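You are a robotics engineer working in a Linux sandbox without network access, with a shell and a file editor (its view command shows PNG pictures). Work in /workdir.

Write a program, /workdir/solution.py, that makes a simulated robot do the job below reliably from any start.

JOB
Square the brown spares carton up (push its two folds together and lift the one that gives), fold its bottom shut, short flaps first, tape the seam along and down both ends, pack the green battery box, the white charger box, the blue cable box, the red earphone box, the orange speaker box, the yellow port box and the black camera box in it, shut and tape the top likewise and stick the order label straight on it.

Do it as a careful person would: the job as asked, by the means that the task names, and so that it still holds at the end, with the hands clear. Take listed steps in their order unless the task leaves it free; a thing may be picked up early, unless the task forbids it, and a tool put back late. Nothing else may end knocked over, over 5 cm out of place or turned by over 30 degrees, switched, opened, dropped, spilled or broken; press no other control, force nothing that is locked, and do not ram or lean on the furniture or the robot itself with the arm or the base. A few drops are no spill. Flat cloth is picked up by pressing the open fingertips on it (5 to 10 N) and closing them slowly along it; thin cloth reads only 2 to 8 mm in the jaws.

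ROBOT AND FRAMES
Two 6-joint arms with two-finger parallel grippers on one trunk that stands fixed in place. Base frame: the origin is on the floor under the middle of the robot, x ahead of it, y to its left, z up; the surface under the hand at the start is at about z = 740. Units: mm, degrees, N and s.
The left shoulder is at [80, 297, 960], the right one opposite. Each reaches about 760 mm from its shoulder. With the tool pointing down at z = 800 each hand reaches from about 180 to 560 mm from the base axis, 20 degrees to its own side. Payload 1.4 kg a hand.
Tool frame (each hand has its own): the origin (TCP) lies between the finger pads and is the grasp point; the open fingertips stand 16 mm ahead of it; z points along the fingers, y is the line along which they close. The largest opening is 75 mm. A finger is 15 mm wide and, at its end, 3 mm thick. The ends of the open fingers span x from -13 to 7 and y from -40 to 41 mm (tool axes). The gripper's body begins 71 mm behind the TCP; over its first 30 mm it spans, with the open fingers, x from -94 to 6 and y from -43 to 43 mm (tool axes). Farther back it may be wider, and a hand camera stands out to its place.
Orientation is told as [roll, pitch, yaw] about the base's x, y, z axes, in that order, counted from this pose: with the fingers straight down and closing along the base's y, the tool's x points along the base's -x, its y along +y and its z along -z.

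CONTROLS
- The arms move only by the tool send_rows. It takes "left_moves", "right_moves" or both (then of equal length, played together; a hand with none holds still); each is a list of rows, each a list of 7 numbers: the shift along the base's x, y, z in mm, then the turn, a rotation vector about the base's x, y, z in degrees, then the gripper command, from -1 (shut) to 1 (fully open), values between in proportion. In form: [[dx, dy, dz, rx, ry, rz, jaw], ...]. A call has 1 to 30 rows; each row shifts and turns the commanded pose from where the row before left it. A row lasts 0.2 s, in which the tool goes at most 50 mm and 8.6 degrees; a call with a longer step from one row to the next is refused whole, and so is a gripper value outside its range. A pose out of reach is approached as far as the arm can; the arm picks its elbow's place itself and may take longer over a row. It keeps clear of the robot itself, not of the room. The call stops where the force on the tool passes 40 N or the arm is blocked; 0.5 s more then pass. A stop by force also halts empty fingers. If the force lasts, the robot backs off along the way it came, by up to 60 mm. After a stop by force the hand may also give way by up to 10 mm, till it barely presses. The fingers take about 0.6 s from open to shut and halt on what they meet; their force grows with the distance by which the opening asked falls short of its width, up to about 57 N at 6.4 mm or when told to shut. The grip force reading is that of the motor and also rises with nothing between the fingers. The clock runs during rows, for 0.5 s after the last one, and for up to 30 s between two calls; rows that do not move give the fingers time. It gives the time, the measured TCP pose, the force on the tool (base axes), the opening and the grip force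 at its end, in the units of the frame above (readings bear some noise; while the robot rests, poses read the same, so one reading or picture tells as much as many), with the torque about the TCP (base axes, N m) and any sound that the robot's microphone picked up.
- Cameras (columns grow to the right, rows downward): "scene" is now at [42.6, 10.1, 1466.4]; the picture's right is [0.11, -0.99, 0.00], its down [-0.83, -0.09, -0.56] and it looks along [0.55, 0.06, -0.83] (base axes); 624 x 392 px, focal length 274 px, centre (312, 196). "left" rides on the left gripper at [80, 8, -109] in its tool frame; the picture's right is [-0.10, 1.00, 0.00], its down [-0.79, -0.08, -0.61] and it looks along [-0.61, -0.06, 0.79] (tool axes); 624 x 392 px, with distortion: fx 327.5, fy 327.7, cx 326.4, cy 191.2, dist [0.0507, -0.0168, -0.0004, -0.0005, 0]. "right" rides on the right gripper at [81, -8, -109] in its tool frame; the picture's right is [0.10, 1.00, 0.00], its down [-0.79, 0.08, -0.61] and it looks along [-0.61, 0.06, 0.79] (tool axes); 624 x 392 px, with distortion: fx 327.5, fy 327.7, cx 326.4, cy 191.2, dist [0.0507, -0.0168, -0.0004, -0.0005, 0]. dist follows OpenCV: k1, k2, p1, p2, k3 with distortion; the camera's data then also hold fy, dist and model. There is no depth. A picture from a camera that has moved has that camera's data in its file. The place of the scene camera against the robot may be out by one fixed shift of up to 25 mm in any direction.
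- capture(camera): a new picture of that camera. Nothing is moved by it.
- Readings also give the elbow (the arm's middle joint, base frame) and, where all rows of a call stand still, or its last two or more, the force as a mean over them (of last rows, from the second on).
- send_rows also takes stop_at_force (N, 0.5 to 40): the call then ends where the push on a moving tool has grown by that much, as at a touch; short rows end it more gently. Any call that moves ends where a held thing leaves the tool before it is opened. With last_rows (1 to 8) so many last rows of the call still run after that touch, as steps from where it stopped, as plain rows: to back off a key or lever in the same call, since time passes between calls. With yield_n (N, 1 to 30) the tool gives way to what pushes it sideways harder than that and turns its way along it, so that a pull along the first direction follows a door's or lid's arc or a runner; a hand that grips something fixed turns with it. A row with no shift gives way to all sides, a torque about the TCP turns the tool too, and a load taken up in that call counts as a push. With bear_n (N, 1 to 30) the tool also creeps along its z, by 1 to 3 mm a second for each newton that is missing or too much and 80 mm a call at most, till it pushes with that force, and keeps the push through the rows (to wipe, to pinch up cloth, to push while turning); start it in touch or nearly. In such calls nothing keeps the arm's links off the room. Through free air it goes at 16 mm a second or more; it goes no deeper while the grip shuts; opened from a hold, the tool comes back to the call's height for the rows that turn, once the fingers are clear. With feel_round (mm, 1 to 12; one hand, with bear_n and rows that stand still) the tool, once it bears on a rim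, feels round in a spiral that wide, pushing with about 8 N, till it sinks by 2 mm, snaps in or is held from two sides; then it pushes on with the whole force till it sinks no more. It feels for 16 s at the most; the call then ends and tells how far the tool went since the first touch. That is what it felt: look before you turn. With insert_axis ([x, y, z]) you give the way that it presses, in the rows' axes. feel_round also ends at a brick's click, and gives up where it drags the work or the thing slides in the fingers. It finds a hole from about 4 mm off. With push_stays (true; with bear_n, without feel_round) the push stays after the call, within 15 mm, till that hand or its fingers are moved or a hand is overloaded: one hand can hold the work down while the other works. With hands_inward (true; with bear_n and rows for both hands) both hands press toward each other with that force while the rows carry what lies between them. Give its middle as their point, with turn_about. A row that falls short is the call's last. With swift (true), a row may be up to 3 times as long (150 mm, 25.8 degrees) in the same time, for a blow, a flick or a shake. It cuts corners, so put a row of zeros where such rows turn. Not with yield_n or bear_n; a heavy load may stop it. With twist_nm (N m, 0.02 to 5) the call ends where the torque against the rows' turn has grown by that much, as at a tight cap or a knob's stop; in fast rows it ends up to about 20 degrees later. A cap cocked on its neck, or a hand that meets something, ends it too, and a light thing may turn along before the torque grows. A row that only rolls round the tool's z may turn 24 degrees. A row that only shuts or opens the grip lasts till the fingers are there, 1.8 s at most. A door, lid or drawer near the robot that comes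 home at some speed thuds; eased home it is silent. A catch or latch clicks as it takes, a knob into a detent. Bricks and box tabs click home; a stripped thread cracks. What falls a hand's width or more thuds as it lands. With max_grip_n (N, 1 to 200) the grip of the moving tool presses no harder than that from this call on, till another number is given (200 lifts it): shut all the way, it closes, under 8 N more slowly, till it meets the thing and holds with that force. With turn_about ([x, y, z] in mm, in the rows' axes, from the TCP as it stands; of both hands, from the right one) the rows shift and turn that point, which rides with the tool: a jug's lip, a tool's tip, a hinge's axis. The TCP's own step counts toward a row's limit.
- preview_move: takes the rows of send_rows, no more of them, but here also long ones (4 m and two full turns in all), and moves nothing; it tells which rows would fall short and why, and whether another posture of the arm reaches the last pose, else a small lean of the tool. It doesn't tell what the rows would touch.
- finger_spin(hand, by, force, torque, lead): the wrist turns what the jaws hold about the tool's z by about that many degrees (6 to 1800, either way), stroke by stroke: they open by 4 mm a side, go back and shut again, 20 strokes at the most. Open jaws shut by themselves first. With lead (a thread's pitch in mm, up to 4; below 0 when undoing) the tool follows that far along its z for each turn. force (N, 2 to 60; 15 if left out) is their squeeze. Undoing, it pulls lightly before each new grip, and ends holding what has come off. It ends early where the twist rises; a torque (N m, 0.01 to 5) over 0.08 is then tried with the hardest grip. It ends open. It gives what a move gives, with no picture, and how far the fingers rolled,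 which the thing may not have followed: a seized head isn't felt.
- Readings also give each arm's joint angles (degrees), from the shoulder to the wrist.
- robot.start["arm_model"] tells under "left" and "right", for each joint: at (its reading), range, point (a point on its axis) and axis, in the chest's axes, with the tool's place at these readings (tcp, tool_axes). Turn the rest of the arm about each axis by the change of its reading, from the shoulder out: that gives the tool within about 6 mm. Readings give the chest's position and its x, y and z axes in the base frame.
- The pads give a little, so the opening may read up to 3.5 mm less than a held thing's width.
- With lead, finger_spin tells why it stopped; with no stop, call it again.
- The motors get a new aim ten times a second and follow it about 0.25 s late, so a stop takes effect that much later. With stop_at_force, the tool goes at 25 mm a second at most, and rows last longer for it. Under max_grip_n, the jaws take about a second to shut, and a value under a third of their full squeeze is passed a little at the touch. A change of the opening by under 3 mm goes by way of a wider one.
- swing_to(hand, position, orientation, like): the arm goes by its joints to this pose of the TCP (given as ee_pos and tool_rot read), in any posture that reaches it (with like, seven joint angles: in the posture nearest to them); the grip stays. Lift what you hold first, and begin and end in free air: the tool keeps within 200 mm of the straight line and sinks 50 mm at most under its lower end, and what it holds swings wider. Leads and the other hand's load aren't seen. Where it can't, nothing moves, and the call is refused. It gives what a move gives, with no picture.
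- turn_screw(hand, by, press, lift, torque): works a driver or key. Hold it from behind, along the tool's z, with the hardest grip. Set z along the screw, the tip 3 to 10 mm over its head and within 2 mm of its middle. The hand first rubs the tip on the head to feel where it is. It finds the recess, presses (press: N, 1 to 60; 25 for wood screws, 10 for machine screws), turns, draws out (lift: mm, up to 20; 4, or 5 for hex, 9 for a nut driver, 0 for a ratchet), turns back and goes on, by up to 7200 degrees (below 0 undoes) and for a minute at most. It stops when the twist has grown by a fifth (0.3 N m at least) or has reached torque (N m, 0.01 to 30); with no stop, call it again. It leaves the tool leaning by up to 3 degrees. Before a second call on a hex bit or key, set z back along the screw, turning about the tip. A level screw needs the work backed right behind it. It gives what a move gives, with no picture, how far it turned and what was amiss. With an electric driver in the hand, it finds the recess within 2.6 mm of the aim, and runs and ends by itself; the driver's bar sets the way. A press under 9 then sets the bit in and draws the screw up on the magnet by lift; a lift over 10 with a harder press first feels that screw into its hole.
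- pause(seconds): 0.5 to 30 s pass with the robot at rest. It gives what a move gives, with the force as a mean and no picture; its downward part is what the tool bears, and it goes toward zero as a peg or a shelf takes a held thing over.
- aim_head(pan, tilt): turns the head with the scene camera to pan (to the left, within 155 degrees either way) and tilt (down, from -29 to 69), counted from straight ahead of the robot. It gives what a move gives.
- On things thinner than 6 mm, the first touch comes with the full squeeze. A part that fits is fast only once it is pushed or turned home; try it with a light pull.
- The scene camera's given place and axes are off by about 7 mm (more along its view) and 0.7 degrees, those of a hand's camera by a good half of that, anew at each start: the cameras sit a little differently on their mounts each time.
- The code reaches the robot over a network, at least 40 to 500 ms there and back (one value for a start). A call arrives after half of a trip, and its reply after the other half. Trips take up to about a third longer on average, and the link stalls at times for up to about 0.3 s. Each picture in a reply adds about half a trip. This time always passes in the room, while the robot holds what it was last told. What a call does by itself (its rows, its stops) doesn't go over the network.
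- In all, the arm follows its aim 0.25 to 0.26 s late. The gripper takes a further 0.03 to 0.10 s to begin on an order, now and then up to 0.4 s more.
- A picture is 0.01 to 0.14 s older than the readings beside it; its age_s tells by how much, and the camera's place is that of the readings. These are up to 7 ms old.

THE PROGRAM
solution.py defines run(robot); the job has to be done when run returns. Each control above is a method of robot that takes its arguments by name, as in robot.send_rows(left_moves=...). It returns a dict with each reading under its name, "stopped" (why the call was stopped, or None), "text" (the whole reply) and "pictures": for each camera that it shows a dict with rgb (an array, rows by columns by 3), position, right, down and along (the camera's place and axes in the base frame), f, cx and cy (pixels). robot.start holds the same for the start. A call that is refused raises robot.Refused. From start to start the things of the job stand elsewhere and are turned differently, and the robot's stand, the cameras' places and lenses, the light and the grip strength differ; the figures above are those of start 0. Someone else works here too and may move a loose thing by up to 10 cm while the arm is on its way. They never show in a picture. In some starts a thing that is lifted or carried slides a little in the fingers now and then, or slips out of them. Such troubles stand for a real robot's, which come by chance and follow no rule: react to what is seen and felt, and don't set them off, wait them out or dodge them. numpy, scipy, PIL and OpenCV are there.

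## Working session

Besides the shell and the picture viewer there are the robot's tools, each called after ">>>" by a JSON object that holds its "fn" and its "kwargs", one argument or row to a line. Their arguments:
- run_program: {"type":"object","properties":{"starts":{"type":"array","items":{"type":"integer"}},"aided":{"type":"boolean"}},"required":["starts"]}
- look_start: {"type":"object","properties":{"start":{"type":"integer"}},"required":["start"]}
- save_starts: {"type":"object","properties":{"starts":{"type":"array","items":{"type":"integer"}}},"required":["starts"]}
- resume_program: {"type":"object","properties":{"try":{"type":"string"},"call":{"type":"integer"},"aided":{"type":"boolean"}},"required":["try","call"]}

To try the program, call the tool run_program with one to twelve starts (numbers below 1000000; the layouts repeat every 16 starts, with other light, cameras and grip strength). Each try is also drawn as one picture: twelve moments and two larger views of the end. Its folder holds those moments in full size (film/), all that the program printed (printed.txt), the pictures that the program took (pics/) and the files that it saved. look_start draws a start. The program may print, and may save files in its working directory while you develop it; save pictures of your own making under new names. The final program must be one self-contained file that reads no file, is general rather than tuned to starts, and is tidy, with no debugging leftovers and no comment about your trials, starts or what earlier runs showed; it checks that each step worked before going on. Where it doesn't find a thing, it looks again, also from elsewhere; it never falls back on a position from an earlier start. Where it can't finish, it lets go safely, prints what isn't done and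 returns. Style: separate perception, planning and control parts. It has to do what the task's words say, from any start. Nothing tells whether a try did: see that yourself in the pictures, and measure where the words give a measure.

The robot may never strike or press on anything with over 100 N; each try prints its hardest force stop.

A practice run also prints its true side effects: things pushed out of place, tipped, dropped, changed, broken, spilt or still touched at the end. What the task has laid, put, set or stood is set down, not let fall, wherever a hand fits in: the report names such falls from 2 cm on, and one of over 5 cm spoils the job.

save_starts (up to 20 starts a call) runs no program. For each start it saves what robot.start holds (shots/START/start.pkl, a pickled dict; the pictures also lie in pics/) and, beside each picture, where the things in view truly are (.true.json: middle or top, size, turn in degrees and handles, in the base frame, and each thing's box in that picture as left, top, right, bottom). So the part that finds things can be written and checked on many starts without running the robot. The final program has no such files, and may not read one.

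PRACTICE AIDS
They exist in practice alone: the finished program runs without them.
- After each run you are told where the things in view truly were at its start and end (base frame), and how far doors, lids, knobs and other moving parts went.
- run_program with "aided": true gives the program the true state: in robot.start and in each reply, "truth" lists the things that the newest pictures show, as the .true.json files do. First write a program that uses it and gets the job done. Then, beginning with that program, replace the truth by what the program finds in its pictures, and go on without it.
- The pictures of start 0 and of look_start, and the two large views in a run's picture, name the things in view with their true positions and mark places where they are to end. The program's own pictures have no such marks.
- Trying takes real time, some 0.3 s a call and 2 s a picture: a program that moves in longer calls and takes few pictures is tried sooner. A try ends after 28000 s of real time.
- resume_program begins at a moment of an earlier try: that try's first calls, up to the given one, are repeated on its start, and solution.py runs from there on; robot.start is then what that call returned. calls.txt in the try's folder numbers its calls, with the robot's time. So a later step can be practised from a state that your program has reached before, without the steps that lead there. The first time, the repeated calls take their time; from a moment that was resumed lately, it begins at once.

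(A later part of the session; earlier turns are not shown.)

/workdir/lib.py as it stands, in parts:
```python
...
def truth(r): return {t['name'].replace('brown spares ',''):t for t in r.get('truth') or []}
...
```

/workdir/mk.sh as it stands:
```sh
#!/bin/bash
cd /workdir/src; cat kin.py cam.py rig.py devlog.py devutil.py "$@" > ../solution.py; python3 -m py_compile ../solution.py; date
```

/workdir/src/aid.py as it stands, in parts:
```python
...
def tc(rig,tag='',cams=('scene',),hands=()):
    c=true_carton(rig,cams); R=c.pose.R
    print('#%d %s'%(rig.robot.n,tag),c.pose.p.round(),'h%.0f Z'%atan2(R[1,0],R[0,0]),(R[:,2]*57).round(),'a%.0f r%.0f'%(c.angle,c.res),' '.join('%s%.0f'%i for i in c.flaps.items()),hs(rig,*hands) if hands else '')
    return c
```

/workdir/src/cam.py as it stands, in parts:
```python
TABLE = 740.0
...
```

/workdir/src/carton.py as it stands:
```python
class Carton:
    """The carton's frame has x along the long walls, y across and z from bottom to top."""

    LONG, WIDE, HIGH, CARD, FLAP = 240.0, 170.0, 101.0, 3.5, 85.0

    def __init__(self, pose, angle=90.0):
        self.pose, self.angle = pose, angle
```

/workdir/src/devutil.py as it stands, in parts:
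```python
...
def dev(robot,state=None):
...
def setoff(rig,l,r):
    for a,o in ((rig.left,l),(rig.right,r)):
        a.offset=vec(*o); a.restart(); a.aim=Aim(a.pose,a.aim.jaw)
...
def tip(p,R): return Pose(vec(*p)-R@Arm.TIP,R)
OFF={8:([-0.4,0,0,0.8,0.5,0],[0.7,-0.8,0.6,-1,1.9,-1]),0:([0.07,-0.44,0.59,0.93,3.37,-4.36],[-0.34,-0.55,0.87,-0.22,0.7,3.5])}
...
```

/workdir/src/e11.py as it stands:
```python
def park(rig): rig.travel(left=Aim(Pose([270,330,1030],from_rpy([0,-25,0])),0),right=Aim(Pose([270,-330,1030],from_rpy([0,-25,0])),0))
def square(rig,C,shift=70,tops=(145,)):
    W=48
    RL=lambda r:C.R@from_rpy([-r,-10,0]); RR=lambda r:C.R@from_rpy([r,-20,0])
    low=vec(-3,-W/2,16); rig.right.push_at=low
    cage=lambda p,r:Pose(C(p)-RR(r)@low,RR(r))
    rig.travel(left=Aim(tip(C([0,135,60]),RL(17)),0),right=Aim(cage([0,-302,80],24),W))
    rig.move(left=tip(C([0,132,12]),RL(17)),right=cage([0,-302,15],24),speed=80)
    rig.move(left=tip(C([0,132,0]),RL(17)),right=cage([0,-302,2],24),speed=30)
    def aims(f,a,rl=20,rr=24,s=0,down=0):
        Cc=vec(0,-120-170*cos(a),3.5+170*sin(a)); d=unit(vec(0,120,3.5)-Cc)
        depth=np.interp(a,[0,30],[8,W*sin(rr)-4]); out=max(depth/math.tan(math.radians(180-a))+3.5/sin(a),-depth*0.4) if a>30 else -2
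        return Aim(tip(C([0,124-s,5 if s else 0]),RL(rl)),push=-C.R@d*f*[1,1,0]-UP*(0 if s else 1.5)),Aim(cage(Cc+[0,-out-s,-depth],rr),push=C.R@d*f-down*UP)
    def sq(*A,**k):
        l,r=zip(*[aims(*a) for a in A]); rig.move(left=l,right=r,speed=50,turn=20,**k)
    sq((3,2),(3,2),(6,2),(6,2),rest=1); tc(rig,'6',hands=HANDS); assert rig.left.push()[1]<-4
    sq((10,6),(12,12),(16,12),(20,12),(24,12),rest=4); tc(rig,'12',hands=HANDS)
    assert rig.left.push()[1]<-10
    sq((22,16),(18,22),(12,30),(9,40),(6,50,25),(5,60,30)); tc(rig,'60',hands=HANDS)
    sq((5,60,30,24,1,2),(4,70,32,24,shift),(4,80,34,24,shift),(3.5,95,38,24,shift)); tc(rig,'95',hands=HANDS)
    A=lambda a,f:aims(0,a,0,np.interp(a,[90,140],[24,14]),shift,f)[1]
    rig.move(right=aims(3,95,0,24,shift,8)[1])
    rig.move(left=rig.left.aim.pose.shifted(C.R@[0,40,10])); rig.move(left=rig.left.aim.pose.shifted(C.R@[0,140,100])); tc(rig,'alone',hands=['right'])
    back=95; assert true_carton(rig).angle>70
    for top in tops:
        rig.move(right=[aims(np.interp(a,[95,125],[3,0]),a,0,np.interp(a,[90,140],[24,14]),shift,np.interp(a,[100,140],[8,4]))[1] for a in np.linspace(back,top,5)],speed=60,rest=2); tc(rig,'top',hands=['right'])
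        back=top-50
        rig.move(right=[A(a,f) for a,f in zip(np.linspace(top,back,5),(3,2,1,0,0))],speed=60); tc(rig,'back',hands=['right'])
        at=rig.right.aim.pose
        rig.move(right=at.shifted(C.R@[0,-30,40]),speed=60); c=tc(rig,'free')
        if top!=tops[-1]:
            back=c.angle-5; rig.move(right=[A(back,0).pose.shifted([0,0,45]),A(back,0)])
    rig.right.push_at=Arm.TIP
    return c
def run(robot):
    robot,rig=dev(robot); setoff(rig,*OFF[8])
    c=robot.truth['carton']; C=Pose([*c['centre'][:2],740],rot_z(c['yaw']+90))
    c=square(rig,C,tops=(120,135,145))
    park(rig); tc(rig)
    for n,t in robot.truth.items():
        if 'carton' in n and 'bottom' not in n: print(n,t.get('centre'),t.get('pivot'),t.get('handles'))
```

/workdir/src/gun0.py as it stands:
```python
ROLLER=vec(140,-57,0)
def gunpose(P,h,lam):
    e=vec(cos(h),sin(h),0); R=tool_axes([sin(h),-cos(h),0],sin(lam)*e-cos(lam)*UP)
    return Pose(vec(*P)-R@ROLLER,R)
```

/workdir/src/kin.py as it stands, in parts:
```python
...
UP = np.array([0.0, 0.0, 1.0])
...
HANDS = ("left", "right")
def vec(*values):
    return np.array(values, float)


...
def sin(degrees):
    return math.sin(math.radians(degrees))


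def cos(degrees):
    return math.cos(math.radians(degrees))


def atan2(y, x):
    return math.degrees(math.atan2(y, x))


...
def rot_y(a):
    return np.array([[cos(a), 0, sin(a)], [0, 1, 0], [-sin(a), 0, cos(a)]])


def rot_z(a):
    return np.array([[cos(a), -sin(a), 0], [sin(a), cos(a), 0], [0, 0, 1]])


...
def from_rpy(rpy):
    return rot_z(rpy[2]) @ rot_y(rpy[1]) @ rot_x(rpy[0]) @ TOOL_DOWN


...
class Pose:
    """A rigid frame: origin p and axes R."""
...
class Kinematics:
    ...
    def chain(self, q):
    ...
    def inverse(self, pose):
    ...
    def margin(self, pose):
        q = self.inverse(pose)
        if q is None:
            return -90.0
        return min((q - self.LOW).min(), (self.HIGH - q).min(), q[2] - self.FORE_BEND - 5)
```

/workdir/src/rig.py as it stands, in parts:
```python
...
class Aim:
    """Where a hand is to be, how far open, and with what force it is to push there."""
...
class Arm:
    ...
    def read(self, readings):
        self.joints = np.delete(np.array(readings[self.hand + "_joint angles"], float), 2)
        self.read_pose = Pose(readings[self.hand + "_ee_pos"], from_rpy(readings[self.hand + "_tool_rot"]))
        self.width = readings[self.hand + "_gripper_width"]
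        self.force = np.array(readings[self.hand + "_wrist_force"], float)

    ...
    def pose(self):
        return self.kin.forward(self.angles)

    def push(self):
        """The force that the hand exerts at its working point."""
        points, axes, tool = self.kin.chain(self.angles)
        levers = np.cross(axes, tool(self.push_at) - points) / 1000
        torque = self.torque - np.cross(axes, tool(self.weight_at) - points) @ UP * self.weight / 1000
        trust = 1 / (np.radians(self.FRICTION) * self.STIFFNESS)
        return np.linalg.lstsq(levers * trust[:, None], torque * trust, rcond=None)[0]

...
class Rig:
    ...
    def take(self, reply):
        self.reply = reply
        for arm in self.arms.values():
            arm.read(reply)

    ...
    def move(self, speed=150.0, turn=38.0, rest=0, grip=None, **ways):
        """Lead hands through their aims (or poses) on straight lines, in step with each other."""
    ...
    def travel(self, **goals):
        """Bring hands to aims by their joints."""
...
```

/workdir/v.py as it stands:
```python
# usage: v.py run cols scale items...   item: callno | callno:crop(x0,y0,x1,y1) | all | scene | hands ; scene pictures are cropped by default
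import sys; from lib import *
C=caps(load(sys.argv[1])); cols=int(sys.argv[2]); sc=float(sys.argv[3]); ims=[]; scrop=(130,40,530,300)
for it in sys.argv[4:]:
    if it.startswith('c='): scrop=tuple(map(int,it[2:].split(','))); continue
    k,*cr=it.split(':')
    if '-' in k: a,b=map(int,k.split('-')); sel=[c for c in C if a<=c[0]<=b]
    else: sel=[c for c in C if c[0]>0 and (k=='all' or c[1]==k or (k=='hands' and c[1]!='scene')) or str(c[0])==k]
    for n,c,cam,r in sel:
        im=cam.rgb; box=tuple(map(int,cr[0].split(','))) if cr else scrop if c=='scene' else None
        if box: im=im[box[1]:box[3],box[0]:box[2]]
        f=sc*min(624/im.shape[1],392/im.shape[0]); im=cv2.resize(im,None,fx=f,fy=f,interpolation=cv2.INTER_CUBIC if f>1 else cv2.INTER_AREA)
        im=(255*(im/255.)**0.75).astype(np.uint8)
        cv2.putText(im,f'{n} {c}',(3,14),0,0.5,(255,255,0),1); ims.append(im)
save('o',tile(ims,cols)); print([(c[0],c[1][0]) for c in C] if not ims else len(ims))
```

>>> {"fn": "run_program", "kwargs": {
  "starts": [8],
  "aided": true
}}

```text
start 8: the program crashed; ended at 9 s after 5 calls; force stops 0; side effects: pk carton is still touched; pk carton right is still touched; picture: runs/019_start8/film.png
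truly, at the start (base frame, mm): brown spares carton middle [387.0, 98.0, 742.0], turned -89.0 degrees; green battery box middle [584.0, 106.0, 749.0], turned -150.0 degrees; brown spares carton inside top [342.0, 97.0, 828.0], turned -89.0 degrees; white charger box middle [265.0, 300.0, 757.0], turned -74.0 degrees; blue cable box middle [436.0, 268.0, 752.0], turned -98.0 degrees; red earphone box middle [364.0, 380.0, 754.0], turned -163.0 degrees; orange speaker box middle [585.0, 222.0, 753.0], turned 178.0 degrees; yellow port box middle [310.0, -267.0, 750.0], turned -60.0 degrees; black camera box middle [575.0, 364.0, 751.0], turned 25.0 degrees; order label middle [651.0, -319.0, 815.0], turned -134.0 degrees; brown spares carton back bottom flap middle [295.0, -73.0, 752.0], turned to 0.0 degrees (shut 90.0, open 0.0); brown spares carton front bottom flap middle [293.0, 96.0, 742.0], turned to 0.0 degrees (shut 90.0, open 0.0); brown spares carton back wall middle [389.0, -72.0, 752.0], turned to 178.0 degrees (shut 90.0, open 0.0); brown spares carton left bottom flap middle [296.0, 132.0, 749.0], turned to 0.0 degrees (shut 90.0, open 0.0); brown spares carton left wall middle [386.0, 133.0, 749.0], turned to 2.0 degrees (shut 90.0, open 0.0); brown spares carton back top flap middle [482.0, -71.0, 752.0], turned to 0.0 degrees (shut 90.0, open 0.0)
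truly, at the end (base frame, mm): brown spares carton middle [386.0, 86.0, 742.0], turned -89.0 degrees; green battery box middle [584.0, 106.0, 749.0], turned -150.0 degrees; brown spares carton inside top [341.0, 85.0, 828.0], turned -89.0 degrees; white charger box middle [265.0, 300.0, 757.0], turned -74.0 degrees; blue cable box middle [436.0, 268.0, 752.0], turned -98.0 degrees; red earphone box middle [364.0, 380.0, 754.0], turned -163.0 degrees; orange speaker box middle [585.0, 222.0, 753.0], turned 178.0 degrees; yellow port box middle [310.0, -267.0, 750.0], turned -60.0 degrees; black camera box middle [575.0, 364.0, 751.0], turned 25.0 degrees; order label middle [651.0, -319.0, 815.0], turned -134.0 degrees; brown spares carton right wall middle [391.0, -119.0, 745.0], turned to 2.0 degrees (shut 90.0, open 0.0); brown spares carton left wall middle [385.0, 122.0, 749.0], turned to 2.0 degrees (shut 90.0, open 0.0); brown spares carton right bottom flap middle [301.0, -121.0, 745.0], turned to -0.0 degrees (shut 90.0, open 0.0); brown spares carton back wall middle [390.0, -83.0, 752.0], turned to 178.0 degrees (shut 90.0, open 0.0); red tape gun middle [399.0, -308.0, 769.0], turned 5.0 degrees; brown spares carton left bottom flap middle [295.0, 119.0, 749.0], turned to 0.0 degrees (shut 90.0, open 0.0)
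truly, parts that move: brown spares carton back bottom flap turns from 90 (shut) to 0 (open) degrees: 0 at the start, 0 to 0 on the way, 0 at the end; brown spares carton front bottom flap turns from 90 (shut) to 0 (open) degrees: 0 at the start, 0 to 0 on the way, 0 at the end; brown spares carton back wall turns from 90 (shut) to 0 (open) degrees: 178 at the start, 178 to 178 on the way, 178 at the end; brown spares carton left bottom flap turns from 90 (shut) to 0 (open) degrees: 0 at the start, 0 to 0 on the way, 0 at the end; brown spares carton left wall turns from 90 (shut) to 0 (open) degrees: 2 at the start, 2 to 2 on the way, 2 at the end; brown spares carton back top flap turns from 90 (shut) to 0 (open) degrees: 0 at the start, 0 to 0 on the way, 0 at the end; brown spares carton left top flap turns from 90 (shut) to 0 (open) degrees: 0 at the start, 0 to 0 on the way, 0 at the end; brown spares carton right wall turns from 90 (shut) to 0 (open) degrees: 2 at the start, 2 to 2 on the way, 2 at the end
#5 6 [388.   2. 747.] h91 Z [57.  1.  0.] a2 r0 bb0 lb0 lt0 L err[ -3.4 -10.6   1.8] [-2.7  0.4 -0.3] F[-0.1 -3.5 -0.7] w0.0 R err[ -2.7 -13.3   2.2] [-1.6  1.1 -1.7] F[  3.2  11.3 -10.9] w48.3
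Traceback (most recent call last):
  File "solution.py", line 498, in run
    c=square(rig,C,tops=(120,135,145))
  File "solution.py", line 476, in square
    sq((3,2),(3,2),(6,2),(6,2),rest=1); tc(rig,'6',hands=HANDS); assert rig.left.push()[1]<-4
                                                                        ^^^^^^^^^^^^^^^^^^^^^
AssertionError
```

```bash
cd /workdir; python3 - <<'E'
s=open('src/e11.py').read()
s=s.replace("tip(C([0,132,0]),RL(17)),right=cage([0,-302,2],24)","tip(C([0,128,0]),RL(17)),right=cage([0,-302,5],24)")
s=s.replace("[8,W*sin(rr)-4]","[4,W*sin(rr)-4]").replace("push()[1]<-4","push()[1]<-3")
open('src/e11.py','w').write(s)
E
bash mk.sh carton.py aid.py e11.py
```

```text
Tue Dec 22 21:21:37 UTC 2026
```

>>> {"fn": "run_program", "kwargs": {
  "starts": [8],
  "aided": true
}}

```text
start 8: the program ran to its end; ended at 66 s after 39 calls; force stops 0; side effects: none; picture: runs/020_start8/film.png
truly, at the start (base frame, mm): brown spares carton middle [387.0, 98.0, 742.0], turned -89.0 degrees; green battery box middle [584.0, 106.0, 749.0], turned -150.0 degrees; brown spares carton inside top [342.0, 97.0, 828.0], turned -89.0 degrees; white charger box middle [265.0, 300.0, 757.0], turned -74.0 degrees; blue cable box middle [436.0, 268.0, 752.0], turned -98.0 degrees; red earphone box middle [364.0, 380.0, 754.0], turned -163.0 degrees; orange speaker box middle [585.0, 222.0, 753.0], turned 178.0 degrees; yellow port box middle [310.0, -267.0, 750.0], turned -60.0 degrees; black camera box middle [575.0, 364.0, 751.0], turned 25.0 degrees; order label middle [651.0, -319.0, 815.0], turned -134.0 degrees; brown spares carton back bottom flap middle [295.0, -73.0, 752.0], turned to 0.0 degrees (shut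 90.0, open 0.0); brown spares carton front bottom flap middle [293.0, 96.0, 742.0], turned to 0.0 degrees (shut 90.0, open 0.0); brown spares carton back wall middle [389.0, -72.0, 752.0], turned to 178.0 degrees (shut 90.0, open 0.0); brown spares carton left bottom flap middle [296.0, 132.0, 749.0], turned to 0.0 degrees (shut 90.0, open 0.0); brown spares carton left wall middle [386.0, 133.0, 749.0], turned to 2.0 degrees (shut 90.0, open 0.0); brown spares carton back top flap middle [482.0, -71.0, 752.0], turned to 0.0 degrees (shut 90.0, open 0.0)
truly, at the end (base frame, mm): brown spares carton middle [385.0, 289.0, 742.0], turned -88.0 degrees; green battery box middle [584.0, 106.0, 749.0], turned -150.0 degrees; brown spares carton inside top [340.0, 288.0, 828.0], turned -88.0 degrees; white charger box middle [259.0, 426.0, 757.0], turned -88.0 degrees; blue cable box middle [436.0, 432.0, 752.0], turned -91.0 degrees; red earphone box middle [366.0, 439.0, 754.0], turned -178.0 degrees; orange speaker box middle [585.0, 222.0, 753.0], turned 178.0 degrees; yellow port box middle [310.0, -267.0, 750.0], turned -60.0 degrees; black camera box middle [575.0, 364.0, 751.0], turned 25.0 degrees; order label middle [651.0, -319.0, 815.0], turned -134.0 degrees; brown spares carton left bottom flap middle [293.0, 331.0, 783.0], turned to 0.5 degrees (shut 90.0, open 0.0); brown spares carton left wall middle [383.0, 334.0, 784.0], turned to 26.8 degrees (shut 90.0, open 0.0); brown spares carton back bottom flap middle [297.0, 134.0, 822.0], turned to 0.0 degrees (shut 90.0, open 0.0); brown spares carton front bottom flap middle [291.0, 286.0, 742.0], turned to 0.5 degrees (shut 90.0, open 0.0); brown spares carton back wall middle [390.0, 138.0, 822.0],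 turned to 153.2 degrees (shut 90.0, open 0.0); red tape gun middle [399.0, -308.0, 769.0], turned 5.0 degrees
truly, parts that move: brown spares carton back bottom flap turns from 90 (shut) to 0 (open) degrees: 0 at the start, 0 to 0 on the way, 0 at the end; brown spares carton front bottom flap turns from 90 (shut) to 0 (open) degrees: 0 at the start, 0 to 0.5 on the way, 0.5 at the end; brown spares carton back wall turns from 90 (shut) to 0 (open) degrees: 178 at the start, 56 to 178 on the way, 153.2 at the end; brown spares carton left bottom flap turns from 90 (shut) to 0 (open) degrees: 0 at the start, 0 to 0.5 on the way, 0.5 at the end; brown spares carton left wall turns from 90 (shut) to 0 (open) degrees: 2 at the start, 2 to 124 on the way, 26.8 at the end; brown spares carton back top flap turns from 90 (shut) to 0 (open) degrees: 0 at the start, 0 to 0 on the way, 0 at the end; brown spares carton left top flap turns from 90 (shut) to 0 (open) degrees: 0 at the start, 0 to 0 on the way, 0 at the end; brown spares carton right bottom flap turns from 90 (shut) to 0 (open) degrees: -0 at the start, -0 to -0 on the way, -0 at the end
 F[-0.  -4.4 -1.6] w0.0 R err[  0.2 -10.6  -0.9] [-2.1  0.1 -1.4] F[ 0.9  9.  -3.8] w48.6
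#7 12 [391.   7. 760.] h92 Z [57.  2.  0.] a11 r1 bb0 lb0 rb-0 lt0 L err[-3.6 -2.8 -1.5] [-0.  -0.  -1.1] F[ -0.  -22.5   1.7] w0.0 R err[  4.8 -13.7  -2.4] [-3.6 -0.4 -2.4] F[ 0.1 26.6 -3.6] w49.6
#9 60 [391.  58. 823.] h93 Z [57.  3.  0.] a68 r1 bb0 lb0 rb-0 lt0 L err[-3.5 -4.9  1.5] [-0.8  0.8 -0.1] F[ 0.3 -3.  -0.4] w0.0 R err[ 5.6  6.6 14.9] [ 1.9 -2.8  0.1] F[ 0.5  4.7 -5.5] w48.0
#11 95 [387.  43. 830.] h93 Z [57.  3. -0.] a98 r1 bb0 lb0 rb-0 lt0 L err[-6.9  5.9 -3.1] [1.9 1.1 0.3] F[ 0.7 -4.2  0.4] w0.0 R err[-0.3  9.4  4.9] [ 2.2 -0.2  0.8] F[ 0.2  1.2 -2.2] w48.1
#15 alone [387.  44. 827.] h93 Z [57.  3.  0.] a99 r1 bb0 rb-0 bt0 lt0 R err[ 1.9 13.   3.9] [ 2.7  0.  -0. ] F[-0.2 -0.1 -8.3] w48.4
#18 top [386.  78. 814.] h93 Z [57.  3.  0.] a124 r0 bb0 rb-0 rt-0 R err[-2.2 11.2 -0.5] [2.7 0.9 0.4] F[-0.1 -1.9 -4.6] w48.2
#20 back [389.  11. 826.] h93 Z [57.  3.  0.] a76 r0 bb0 rb-0 bt0 lt0 R err[ 2.4  5.6 10.1] [ 2.1 -0.9  0.2] F[ 1.1  0.3 -4.1] w48.1
#22 free [390. -12. 817.] h93 Z [57.  3.  0.] a59 r0 bb0 rb-0 bt0 
#25 top [385. 188. 791.] h91 Z [57.  1.  0.] a34 r1 bb0 lb0 rb-0 lt0 R err[-12.7 -17.5 -17. ] [-4.1  3.2 -0.5] F[ 0.1  0.9 -1. ] w48.2
#27 back [385. 188. 791.] h91 Z [57.  1.  0.] a34 r1 fb0 lb0 rb-0 ft0 lt0 R err[-0.9  0.2 -0.8] [-0.1  0.1 -0. ] F[-0.1 -0.3  0.6] w48.1
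#29 free [385. 188. 792.] h91 Z [57.  1.  0.] a34 r1 fb0 lb0 ft0 lt0 
#33 top [387. 212. 781.] h92 Z [57.  2.  0.] a26 r1 bb0 lb0 rb-0 lt0 R err[ -8.7 -14.4 -13.5] [-3.5  2.  -0.1] F[-0.1  0.8 -1.3] w47.9
#35 back [388. 213. 782.] h92 Z [57.  2.  0.] a27 r1 fb0 lb0 ft0 lt0 R err[-0.4  0.2  0. ] [-0.2  0.2  0.1] F[ 0.2  0.1 -0.1] w48.2
#37 free [388. 213. 782.] h92 Z [57.  2.  0.] a27 r1 fb0 lb0 ft0 lt0 
#39  [388. 213. 782.] h92 Z [57.  2. -0.] a27 r1 bb0 fb0 lb0 
carton [385.0, 289.0, 742.0] None None
carton inside None None None
carton back wall [390.0, 138.0, 822.0] [395.0, 18.0, 820.0] None
carton left wall [383.0, 334.0, 784.0] [386.0, 257.0, 820.0] None
carton back top flap [487.0, -56.0, 879.0] [444.0, -58.0, 879.0] [[522.0, -55.0, 879.0]]
carton left top flap [473.0, 337.0, 784.0] [430.0, 336.0, 784.0] [[508.0, 339.0, 784.0]]
carton right wall [394.0, -111.0, 826.0] [393.0, -89.0, 743.0] None
carton right top flap [484.0, -107.0, 826.0] [441.0, -109.0, 826.0] [[519.0, -105.0, 826.0]]
carton front top flap [479.0, 292.0, 742.0] [436.0, 291.0, 742.0] [[513.0, 294.0, 742.0]]
```

```bash
cd /workdir
cat > a4.py <<'E'
from lib import *
exec(open('src/gun0.py').read())
k=Kinematics('right')
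def score(cx,cy,h,top,al):
    grasp=Pose([-55,-18,-4],from_rpy([0,-al,0])); e=vec(cos(h),sin(h),0); c=vec(cx,cy,top); ms=[]
    for s,z,l in ((136,-55,22),(136,0,25),(120,12,30),(0,12,35),(-125,12,40),(-136,-20,45),(-136,-75,50),(-140,-75,30)):
        P=gunpose(c+s*e+[0,0,z],h,l)@grasp; m=k.margin(P); q=k.inverse(P)
        if q is not None:
            pts=k.chain(q)[0]; m=min(m,(np.hypot(*(pts[4]-pts[0])[:2])-80)/4)
        ms.append(m)
    return min(ms),int(np.argmin(ms))
for top in (930,848):
  for cx in (400,460,520):
    print('top',top,'cx',cx)
    for cy in (60,0,-60,-120,-180):
        print('  cy',cy,' '.join('h%d:%3d(%d)'%(h,*score(cx,cy,h,top,32)) for h in (-10,0,10,20,30,45,60)))
E
python3 a4.py
```

```text
top 930 cx 400
  cy 60 h-10:-31(7) h0:-22(7) h10:-10(7) h20:-90(0) h30:-90(0) h45:-90(0) h60:-90(0)
  cy 0 h-10:-28(7) h0:-17(7) h10: -1(7) h20:-90(1) h30:-90(0) h45:-90(0) h60:-90(0)
  cy -60 h-10:-24(7) h0: -8(7) h10:  0(6) h20: -2(1) h30:-90(0) h45:-90(0) h60:-90(0)
  cy -120 h-10:-15(6) h0: -8(6) h10:  0(6) h20:-90(1) h30:-90(0) h45:-90(0) h60:-90(0)
  cy -180 h-10:-14(6) h0:-17(5) h10:-29(4) h20:-90(0) h30:-90(0) h45:-90(0) h60:-90(0)
top 930 cx 460
  cy 60 h-10:-25(7) h0:-16(7) h10:-90(0) h20:-90(0) h30:-90(0) h45:-90(0) h60:-90(0)
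  cy 0 h-10:-22(7) h0:-10(7) h10:-90(0) h20:-90(0) h30:-90(0) h45:-90(0) h60:-90(0)
  cy -60 h-10:-16(7) h0: -1(7) h10:-90(0) h20:-90(0) h30:-90(0) h45:-90(0) h60:-90(0)
  cy -120 h-10: -6(7) h0:  5(6) h10:-90(0) h20:-90(0) h30:-90(0) h45:-90(0) h60:-90(0)
  cy -180 h-10:  0(6) h0:  4(1) h10:-90(0) h20:-90(0) h30:-90(0) h45:-90(0) h60:-90(0)
top 930 cx 520
  cy 60 h-10:-90(1) h0:-90(0) h10:-90(0) h20:-90(0) h30:-90(0) h45:-90(0) h60:-90(0)
  cy 0 h-10:-17(7) h0:-90(0) h10:-90(0) h20:-90(0) h30:-90(0) h45:-90(0) h60:-90(0)
  cy -60 h-10:-11(7) h0:-90(0) h10:-90(0) h20:-90(0) h30:-90(0) h45:-90(0) h60:-90(0)
  cy -120 h-10: -2(7) h0:-90(0) h10:-90(0) h20:-90(0) h30:-90(0) h45:-90(0) h60:-90(0)
  cy -180 h-10:-90(1) h0:-90(0) h10:-90(0) h20:-90(0) h30:-90(0) h45:-90(0) h60:-90(0)
top 848 cx 400
  cy 60 h-10:-31(7) h0:-22(7) h10:-10(7) h20: -1(6) h30:-90(0) h45:-90(0) h60:-90(0)
  cy 0 h-10:-28(7) h0:-17(7) h10:-10(6) h20: -4(6) h30:-90(0) h45:-90(0) h60:-90(0)
  cy -60 h-10:-24(7) h0:-13(6) h10:-10(6) h20:  8(6) h30:-90(1) h45:-90(0) h60:-90(0)
  cy -120 h-10:-15(6) h0:-36(6) h10:  0(6) h20: -3(4) h30:-90(1) h45:-90(0) h60:-90(0)
  cy -180 h-10:-52(6) h0: -5(6) h10: -9(4) h20:-15(4) h30:-90(0) h45:-90(0) h60:-90(0)
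top 848 cx 460
  cy 60 h-10:-25(7) h0:-16(7) h10: -3(7) h20:-90(0) h30:-90(0) h45:-90(0) h60:-90(0)
  cy 0 h-10:-22(7) h0:-10(7) h10:  0(6) h20:-90(0) h30:-90(0) h45:-90(0) h60:-90(0)
  cy -60 h-10:-16(7) h0: -8(6) h10: -2(6) h20:-90(0) h30:-90(0) h45:-90(0) h60:-90(0)
  cy -120 h-10:-12(6) h0: -9(6) h10: 10(6) h20:-90(0) h30:-90(0) h45:-90(0) h60:-90(0)
  cy -180 h-10:-11(6) h0:  4(6) h10:  0(1) h20:-90(0) h30:-90(0) h45:-90(0) h60:-90(0)
top 848 cx 520
  cy 60 h-10:-21(7) h0:-90(0) h10:-90(0) h20:-90(0) h30:-90(0) h45:-90(0) h60:-90(0)
  cy 0 h-10:-17(7) h0: -5(7) h10:-90(0) h20:-90(0) h30:-90(0) h45:-90(0) h60:-90(0)
  cy -60 h-10:-11(7) h0:  2(6) h10:-90(0) h20:-90(0) h30:-90(0) h45:-90(0) h60:-90(0)
  cy -120 h-10: -2(6) h0:  1(6) h10:-90(0) h20:-90(0) h30:-90(0) h45:-90(0) h60:-90(0)
  cy -180 h-10: -4(6) h0:-90(0) h10:-90(0) h20:-90(0) h30:-90(0) h45:-90(0) h60:-90(0)
```

```bash
cd /workdir; python3 - <<'E'
s=open('a4.py').read()
s=s.replace("from_rpy([0,-al,0])","from_rpy([0,-al,0])@rot_z(180)")
s=s[:s.index("for top in")]+'''
for al in (-15,0,15):
  for cx in (400,480):
    print('al',al,'cx',cx)
    for cy in (60,-40,-140):
        print('  cy',cy,' '.join('h%d:%3d(%d)'%(h,*min(score(cx,cy,h,t,al) for t in (930,848))) for h in (-100,-90,-70,-50,-35,-20,-10,0)))
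'''
exec(s)
E
```

```text
al -15 cx 400
  cy 60 h-100:-90(4) h-90:-90(4) h-70: -6(0) h-50: -3(0) h-35: -5(7) h-20:-17(6) h-10:-28(6) h0:-40(6)
  cy -40 h-100:-25(0) h-90:-18(0) h-70:-13(0) h-50:-11(7) h-35:-22(6) h-20:-42(6) h-10:-65(6) h0:-88(6)
  cy -140 h-100:-25(0) h-90:-21(0) h-70:-18(0) h-50:-27(6) h-35:-51(6) h-20:-89(7) h-10:-140(6) h0:-90(3)
al -15 cx 480
  cy 60 h-100:-90(4) h-90:-90(4) h-70:  1(0) h-50:  5(0) h-35:  0(7) h-20:-13(6) h-10:-23(6) h0:-33(6)
  cy -40 h-100:-90(5) h-90: -8(0) h-70: -4(0) h-50: -5(7) h-35:-17(6) h-20:-34(6) h-10:-48(6) h0:-70(6)
  cy -140 h-100:-13(0) h-90:-11(0) h-70: -8(0) h-50:-20(6) h-35:-39(6) h-20:-70(6) h-10:-86(6) h0:-90(0)
al 0 cx 400
  cy 60 h-100:-90(4) h-90:-90(4) h-70: 23(5) h-50: 26(0) h-35: 17(6) h-20:  4(6) h-10: -3(6) h0:-11(6)
  cy -40 h-100:-90(4) h-90: 15(6) h-70: 19(0) h-50: 15(6) h-35:  3(6) h-20:-10(6) h-10:-24(6) h0:-83(6)
  cy -140 h-100:  8(0) h-90:  8(0) h-70: 12(0) h-50:  1(6) h-35:-12(6) h-20:-81(6) h-10:-75(6) h0:-90(1)
al 0 cx 480
  cy 60 h-100:-90(4) h-90:-90(4) h-70:-90(5) h-50: 32(0) h-35: 18(6) h-20:  6(6) h-10:  0(6) h0: -6(6)
  cy -40 h-100:-90(4) h-90:-90(5) h-70: 26(0) h-50: 17(6) h-35:  4(6) h-20: -7(6) h-10:-15(6) h0:-21(6)
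  cy -140 h-100: 21(6) h-90: 23(0) h-70: 20(6) h-50:  3(6) h-35: -9(6) h-20:-30(6) h-10:-58(6) h0:-90(0)
al 15 cx 400
  cy 60 h-100:-90(3) h-90:-90(3) h-70:-90(4) h-50: 29(6) h-35: 40(6) h-20: 30(6) h-10: 23(6) h0:  9(6)
  cy -40 h-100:-90(4) h-90:-90(4) h-70: 18(6) h-50: 30(6) h-35: 31(7) h-20: 14(6) h-10:  0(6) h0: -9(6)
  cy -140 h-100:-90(4) h-90: 11(6) h-70: 20(6) h-50: 26(7) h-35: 11(7) h-20: -6(6) h-10: -9(6) h0:-47(6)
al 15 cx 480
  cy 60 h-100:-90(3) h-90:-90(3) h-70:-90(4) h-50: 38(6) h-35: 42(6) h-20: 29(6) h-10: 23(6) h0: 11(1)
  cy -40 h-100:-90(4) h-90:-90(4) h-70: 26(6) h-50: 40(6) h-35: 30(6) h-20: 16(6) h-10:  3(6) h0: -4(6)
  cy -140 h-100:-90(4) h-90: 18(6) h-70: 30(6) h-50: 32(6) h-35: 15(6) h-20: -4(6) h-10:-10(6) h0: -6(6)
```

```bash
cd /workdir; python3 - <<'E'
s=open('src/e11.py').read()
open('src/sq.py','w').write(s[:s.index('def run(robot)')])
E
cat > src/hd.py <<'E'
def margin(rig,ways): return min(rig.arms[h].kin.margin(a.pose if isinstance(a,Aim) else a) for h,w in ways.items() for a in w)
SIDE={'left':1,'right':-1}
def pinch_aim(F,hand,half,at,pitch,force,gap=0,lean=37,lift=0):
    s=SIDE[hand]; R=F.R@from_rpy([-s*lean,pitch,0])
    return Aim(tip(F([at[0],s*(half+2+gap),at[1]]),R),0,-s*force*F.R[:,1]+lift*UP)
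def pinch(rig,frames,pitches,half,at,force=7):
    ways={h:[pinch_aim(F,h,half,at,p,force,lift=0.4) for F,p in zip(frames,pitches)] for h in HANDS}
    a=lambda k,g,f=0:{h:pinch_aim(frames[k],h,half,at,pitches[k],f,g) for h in HANDS}
    rig.travel(**a(0,55)); rig.move(**a(0,8),speed=100); rig.move(**a(0,0,2),speed=20); rig.move(**a(0,0,force),rest=1); tc(rig,'pinched',hands=HANDS)
    n=len(frames)//2
    rig.move(**{h:w[:n] for h,w in ways.items()},speed=80,turn=20); tc(rig,'mid',hands=HANDS)
    rig.move(**{h:w[n:] for h,w in ways.items()},speed=80,turn=20); tc(rig,'end',hands=HANDS)
    rig.move(**a(-1,0,2)); rig.move(**a(-1,8),speed=20); rig.move(**a(-1,55))
def tumble(rig,F,half,ahead,down,at,goal,yaw):
    y0=atan2(F.R[1,0],F.R[0,0]); best=None
    def frame(t):
        s=min(t/60,1); R=rot_z(y0+s*(yaw-y0))@rot_y(t); edge=vec(ahead,0,-down)
        e0=F(edge); e1=vec(*goal,0)+rot_z(yaw)@rot_y(90)@edge
        e=e0+s*(e1-e0); e[2]=TABLE+np.interp(t,[0,10,50,65,90],[0,7,7,-3,-1])
        return Pose(e-R@edge,R)
    ts=np.linspace(0,90,10); frames=[frame(t) for t in ts]
    for p0 in range(-80,-30,5):
        for p1 in range(-25,11,5):
            ps=[min(p0+t,p1)-t for t in ts]
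            m=margin(rig,{h:[pinch_aim(frames[k],h,half,at,ps[k],0,g) for k,g in ((0,55),(0,0),(3,0),(6,0),(9,0),(9,55))] for h in HANDS})
            sc=min(m,7)*100+p1-p0
            if best is None or sc>best[0]: best=sc,ps,p0,p1,m
    print('tumble',best[2:])
    pinch(rig,frames,best[1],half,at)
def shift(rig,F,half,at,goal,yaw):
    y0=atan2(F.R[1,0],F.R[0,0])
    frames=[Pose(F.p+s*(vec(*goal,F.p[2])-F.p)+UP*z,rot_z(y0+s*(yaw-y0))) for s,z in ((0,0),(0,6),(.25,6),(.5,6),(.75,6),(1,6),(1,-1))]
    m,p=max((margin(rig,{h:[pinch_aim(G,h,half,at,p,0,g) for G in frames for g in (0,55)] for h in HANDS}),p) for p in range(-55,0,5))
    print('shift',m,p); pinch(rig,frames,[p]*len(frames),half,at)
def upframe(c,k=0):
    """level frame at the centre with y along the carton's axis k, pointing left"""
    n=c.pose.R[:,k]*np.sign(c.pose.R[1,k]); return Pose(c.pose.p,rot_z(atan2(n[1],n[0])-90))
def flap_aim(U,hand,half,z0,th,r,R,f,off,x=0):
    s=SIDE[hand]; m=vec(0,s*cos(th),sin(th))
    return Aim(tip(U(vec(x,s*(half-r*sin(th)),z0+r*cos(th))+m*off),U.R@R),0,-f*U.R@m)
def shorts(rig,U,top=147):
    A=lambda th,f,off:{h:flap_aim(U,h,120,47,th,63,rot_y(-12)@rot_z(-90*SIDE[h])@from_rpy([0,-22,0]),f,off) for h in HANDS}
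    W=lambda L:{h:[A(*l)[h] for l in L] for h in HANDS}
    print('shorts',margin(rig,W([(0,0,60),(30,0,10),(90,0,0),(147,0,0)])))
    rig.travel(**A(0,0,60))
    rig.move(**W([(0,0,25),(20,1,16),(40,2,11),(65,3,8),(90,3,6)]),speed=70); tc(rig,'s90',hands=HANDS)
    rig.move(**W([(110,3,8),(130,3,10),(top,3,11)]),speed=60,rest=1); tc(rig,'stop',hands=HANDS)
    rig.move(**W([(120,1,9),(90,0,8),(60,0,30),(35,0,50)]),speed=100)
    park(rig); return tc(rig,'shorts done')
E
cat > src/e12.py <<'E'
def run(robot):
    robot,rig=dev(robot); setoff(rig,*OFF[8])
    c=robot.truth['carton']; C=Pose([*c['centre'][:2],740],rot_z(c['yaw']+90))
    c=square(rig,C,tops=(144,)); park(rig); c=tc(rig)
    assert abs(c.angle-90)<8
    tumble(rig,upframe(c),123.5,136,88.5,(0,20),(420,20),0); park(rig); c=tc(rig)
    c=shorts(rig,upframe(c))
    shift(rig,upframe(c),123.5,(0,15),(400,20),65); park(rig); c=tc(rig)
E
bash mk.sh carton.py aid.py sq.py hd.py e12.py
```

```text
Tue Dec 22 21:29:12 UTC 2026
```

>>> {"fn": "run_program", "kwargs": {
  "starts": [8],
  "aided": true
}}

```text
start 8: the program crashed; ended at 37 s after 24 calls; force stops 1, the hardest at 40 N; side effects: none; picture: runs/021_start8/film.png
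truly, at the start (base frame, mm): brown spares carton middle [387.0, 98.0, 742.0], turned -89.0 degrees; green battery box middle [584.0, 106.0, 749.0], turned -150.0 degrees; brown spares carton inside top [342.0, 97.0, 828.0], turned -89.0 degrees; white charger box middle [265.0, 300.0, 757.0], turned -74.0 degrees; blue cable box middle [436.0, 268.0, 752.0], turned -98.0 degrees; red earphone box middle [364.0, 380.0, 754.0], turned -163.0 degrees; orange speaker box middle [585.0, 222.0, 753.0], turned 178.0 degrees; yellow port box middle [310.0, -267.0, 750.0], turned -60.0 degrees; black camera box middle [575.0, 364.0, 751.0], turned 25.0 degrees; order label middle [651.0, -319.0, 815.0], turned -134.0 degrees; brown spares carton back bottom flap middle [295.0, -73.0, 752.0], turned to 0.0 degrees (shut 90.0, open 0.0); brown spares carton front bottom flap middle [293.0, 96.0, 742.0], turned to 0.0 degrees (shut 90.0, open 0.0); brown spares carton back wall middle [389.0, -72.0, 752.0], turned to 178.0 degrees (shut 90.0, open 0.0); brown spares carton left bottom flap middle [296.0, 132.0, 749.0], turned to 0.0 degrees (shut 90.0, open 0.0); brown spares carton left wall middle [386.0, 133.0, 749.0], turned to 2.0 degrees (shut 90.0, open 0.0); brown spares carton back top flap middle [482.0, -71.0, 752.0], turned to 0.0 degrees (shut 90.0, open 0.0)
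truly, at the end (base frame, mm): brown spares carton middle [389.0, 31.0, 742.0], turned -86.0 degrees; green battery box middle [584.0, 106.0, 749.0], turned -150.0 degrees; brown spares carton inside top [345.0, 27.0, 828.0], turned -86.0 degrees; white charger box middle [265.0, 300.0, 757.0], turned -74.0 degrees; blue cable box middle [436.0, 268.0, 752.0], turned -98.0 degrees; red earphone box middle [364.0, 380.0, 754.0], turned -163.0 degrees; orange speaker box middle [585.0, 222.0, 753.0], turned 178.0 degrees; yellow port box middle [310.0, -267.0, 750.0], turned -60.0 degrees; black camera box middle [575.0, 364.0, 751.0], turned 25.0 degrees; order label middle [651.0, -319.0, 815.0], turned -134.0 degrees; brown spares carton left bottom flap middle [291.0, 133.0, 828.0], turned to 0.0 degrees (shut 90.0, open 0.0); brown spares carton left wall middle [381.0, 140.0, 828.0], turned to 81.6 degrees (shut 90.0, open 0.0); brown spares carton right bottom flap middle [309.0, -110.0, 827.0], turned to -0.0 degrees (shut 90.0, open 0.0); red tape gun middle [399.0, -308.0, 769.0], turned 5.0 degrees; brown spares carton right wall middle [399.0, -103.0, 828.0], turned to 81.6 degrees (shut 90.0, open 0.0); brown spares carton left top flap middle [470.0, 146.0, 828.0], turned to 1.1 degrees (shut 90.0, open 0.0)
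truly, parts that move: brown spares carton back bottom flap turns from 90 (shut) to 0 (open) degrees: 0 at the start, 0 to 0 on the way, 0 at the end; brown spares carton front bottom flap turns from 90 (shut) to 0 (open) degrees: 0 at the start, 0 to 1.2 on the way, 1.2 at the end; brown spares carton back wall turns from 90 (shut) to 0 (open) degrees: 178 at the start, 45 to 178 on the way, 97.4 at the end; brown spares carton left bottom flap turns from 90 (shut) to 0 (open) degrees: 0 at the start, 0 to 0 on the way, 0 at the end; brown spares carton left wall turns from 90 (shut) to 0 (open) degrees: 2 at the start, 2 to 135 on the way, 81.6 at the end; brown spares carton back top flap turns from 90 (shut) to 0 (open) degrees: 0 at the start, 0 to 0 on the way, 0 at the end; brown spares carton left top flap turns from 90 (shut) to 0 (open) degrees: 0 at the start, 0 to 4.1 on the way, 1.1 at the end; brown spares carton right bottom flap turns from 90 (shut) to 0 (open) degrees: -0 at the start, -0 to -0 on the way, -0 at the end
#5 6 [388.  12. 747.] h91 Z [57.  1.  0.] a2 r0 bb0 lb0 lt0 L err[-0.6 -0.1  0.9] [ 0.  -0.3 -0.4] F[ 0.1 -6.  -1.6] w0.0 R err[-1.7 -3.4 -0.5] [-0.4  0.4 -0.6] F[ 0.5  7.2 -2.1] w48.7
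#7 12 [390.  14. 759.] h91 Z [57.  1.  0.] a11 r1 bb0 lb0 rb-0 lt0 L err[-1.4  4.6 -1.5] [ 2.2 -0.4 -0.8] F[  0.1 -24.    1.3] w0.0 R err[ 1.6 -7.8 -2.2] [-2.   0.  -1.7] F[-0.3 25.4 -2.5] w49.6
#9 60 [391.  62. 823.] h92 Z [57.  2.  1.] a67 r1 bb0 lb0 rb-0 lt0 L err[-0.9 -1.1  1.6] [-0.   0.3 -0.1] F[ 0.4 -4.3 -1.4] w0.0 R err[ 4.2 10.6 13.8] [ 3.8 -1.7  0.3] F[ 0.6  4.  -5.8] w48.4
   #10 !! stopped in row 10 (left hand): the force on the tool passed its limit at 40 N (the readings are from after the stop); the commanded pose is now the measured one
#11 95 [389.   9. 828.] h94 Z [57.  4.  1.] a73 r0 bb0 lb0 rb-0 lt0 L err[0. 0. 0.] [0. 0. 0.] F[-0.  -0.1 -0.3] w0.0 R err[0. 0. 0.] [0. 0. 0.] F[ 0.1  0.2 -0.6] w48.3
#15 alone [389.  44. 828.] h93 Z [57.  3.  0.] a97 r0 bb0 rb-0 bt0 lt1 R err[ 4.6 10.8  3.8] [ 2.4 -0.4 -0.3] F[-0.4  0.5 -8.7] w49.0
#18 top [391. 111. 803.] h93 Z [57.  3.  0.] a135 r0 bb0 rb-0 rt-0 R err[-0.   6.4 24. ] [3.4 0.6 0.3] F[  2.8   2.2 -12.6] w47.7
#20 back [388.  48. 827.] h94 Z [57.  4.  0.] a102 r1 bb0 rb-0 bt0 R err[2.8 7.5 3.4] [ 1.7 -0.7  0.4] F[-0.3 -1.4  0.3] w48.1
#22 free [390.  20. 828.] h94 Z [57.  4. -0.] a83 r0 bb0 rb-0 bt0 lt1 
#24  [390.  18. 828.] h94 Z [57.  4.  0.] a82 r1 bb0 lb0 rb-0 lt1 
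Traceback (most recent call last):
  File "solution.py", line 548, in run
    assert abs(c.angle-90)<8
           ^^^^^^^^^^^^^^^^^
AssertionError
```

```bash
cd /workdir; python3 v.py 21 4 0.7 c=150,50,480,300 18-99
```

```text
4
```

```bash
cd /workdir; python3 - <<'E'
s=open('src/sq.py').read()
s=s.replace("tip(C([0,124-s,5 if s else 0]),RL(rl))","tip(C([0,124-s-(18*cos(a)/sin(a) if s else 0),20 if s else 0]),RL(rl))")
s=s.replace("for top in tops:","for k,(top,wait) in enumerate(tops):").replace("        back=top-50\n","        if wait: rig.take(rig.robot.pause(seconds=wait))\n        back=top-50\n").replace("if top!=tops[-1]:","if k<len(tops)-1:")
open('src/sq.py','w').write(s)
s=open('src/e12.py').read()
s=s.replace("tops=(144,)","tops=((135,20),)").replace("<8","<12")
open('src/e12.py','w').write(s)
E
bash mk.sh carton.py aid.py sq.py hd.py e12.py
```

```text
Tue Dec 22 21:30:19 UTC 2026
```

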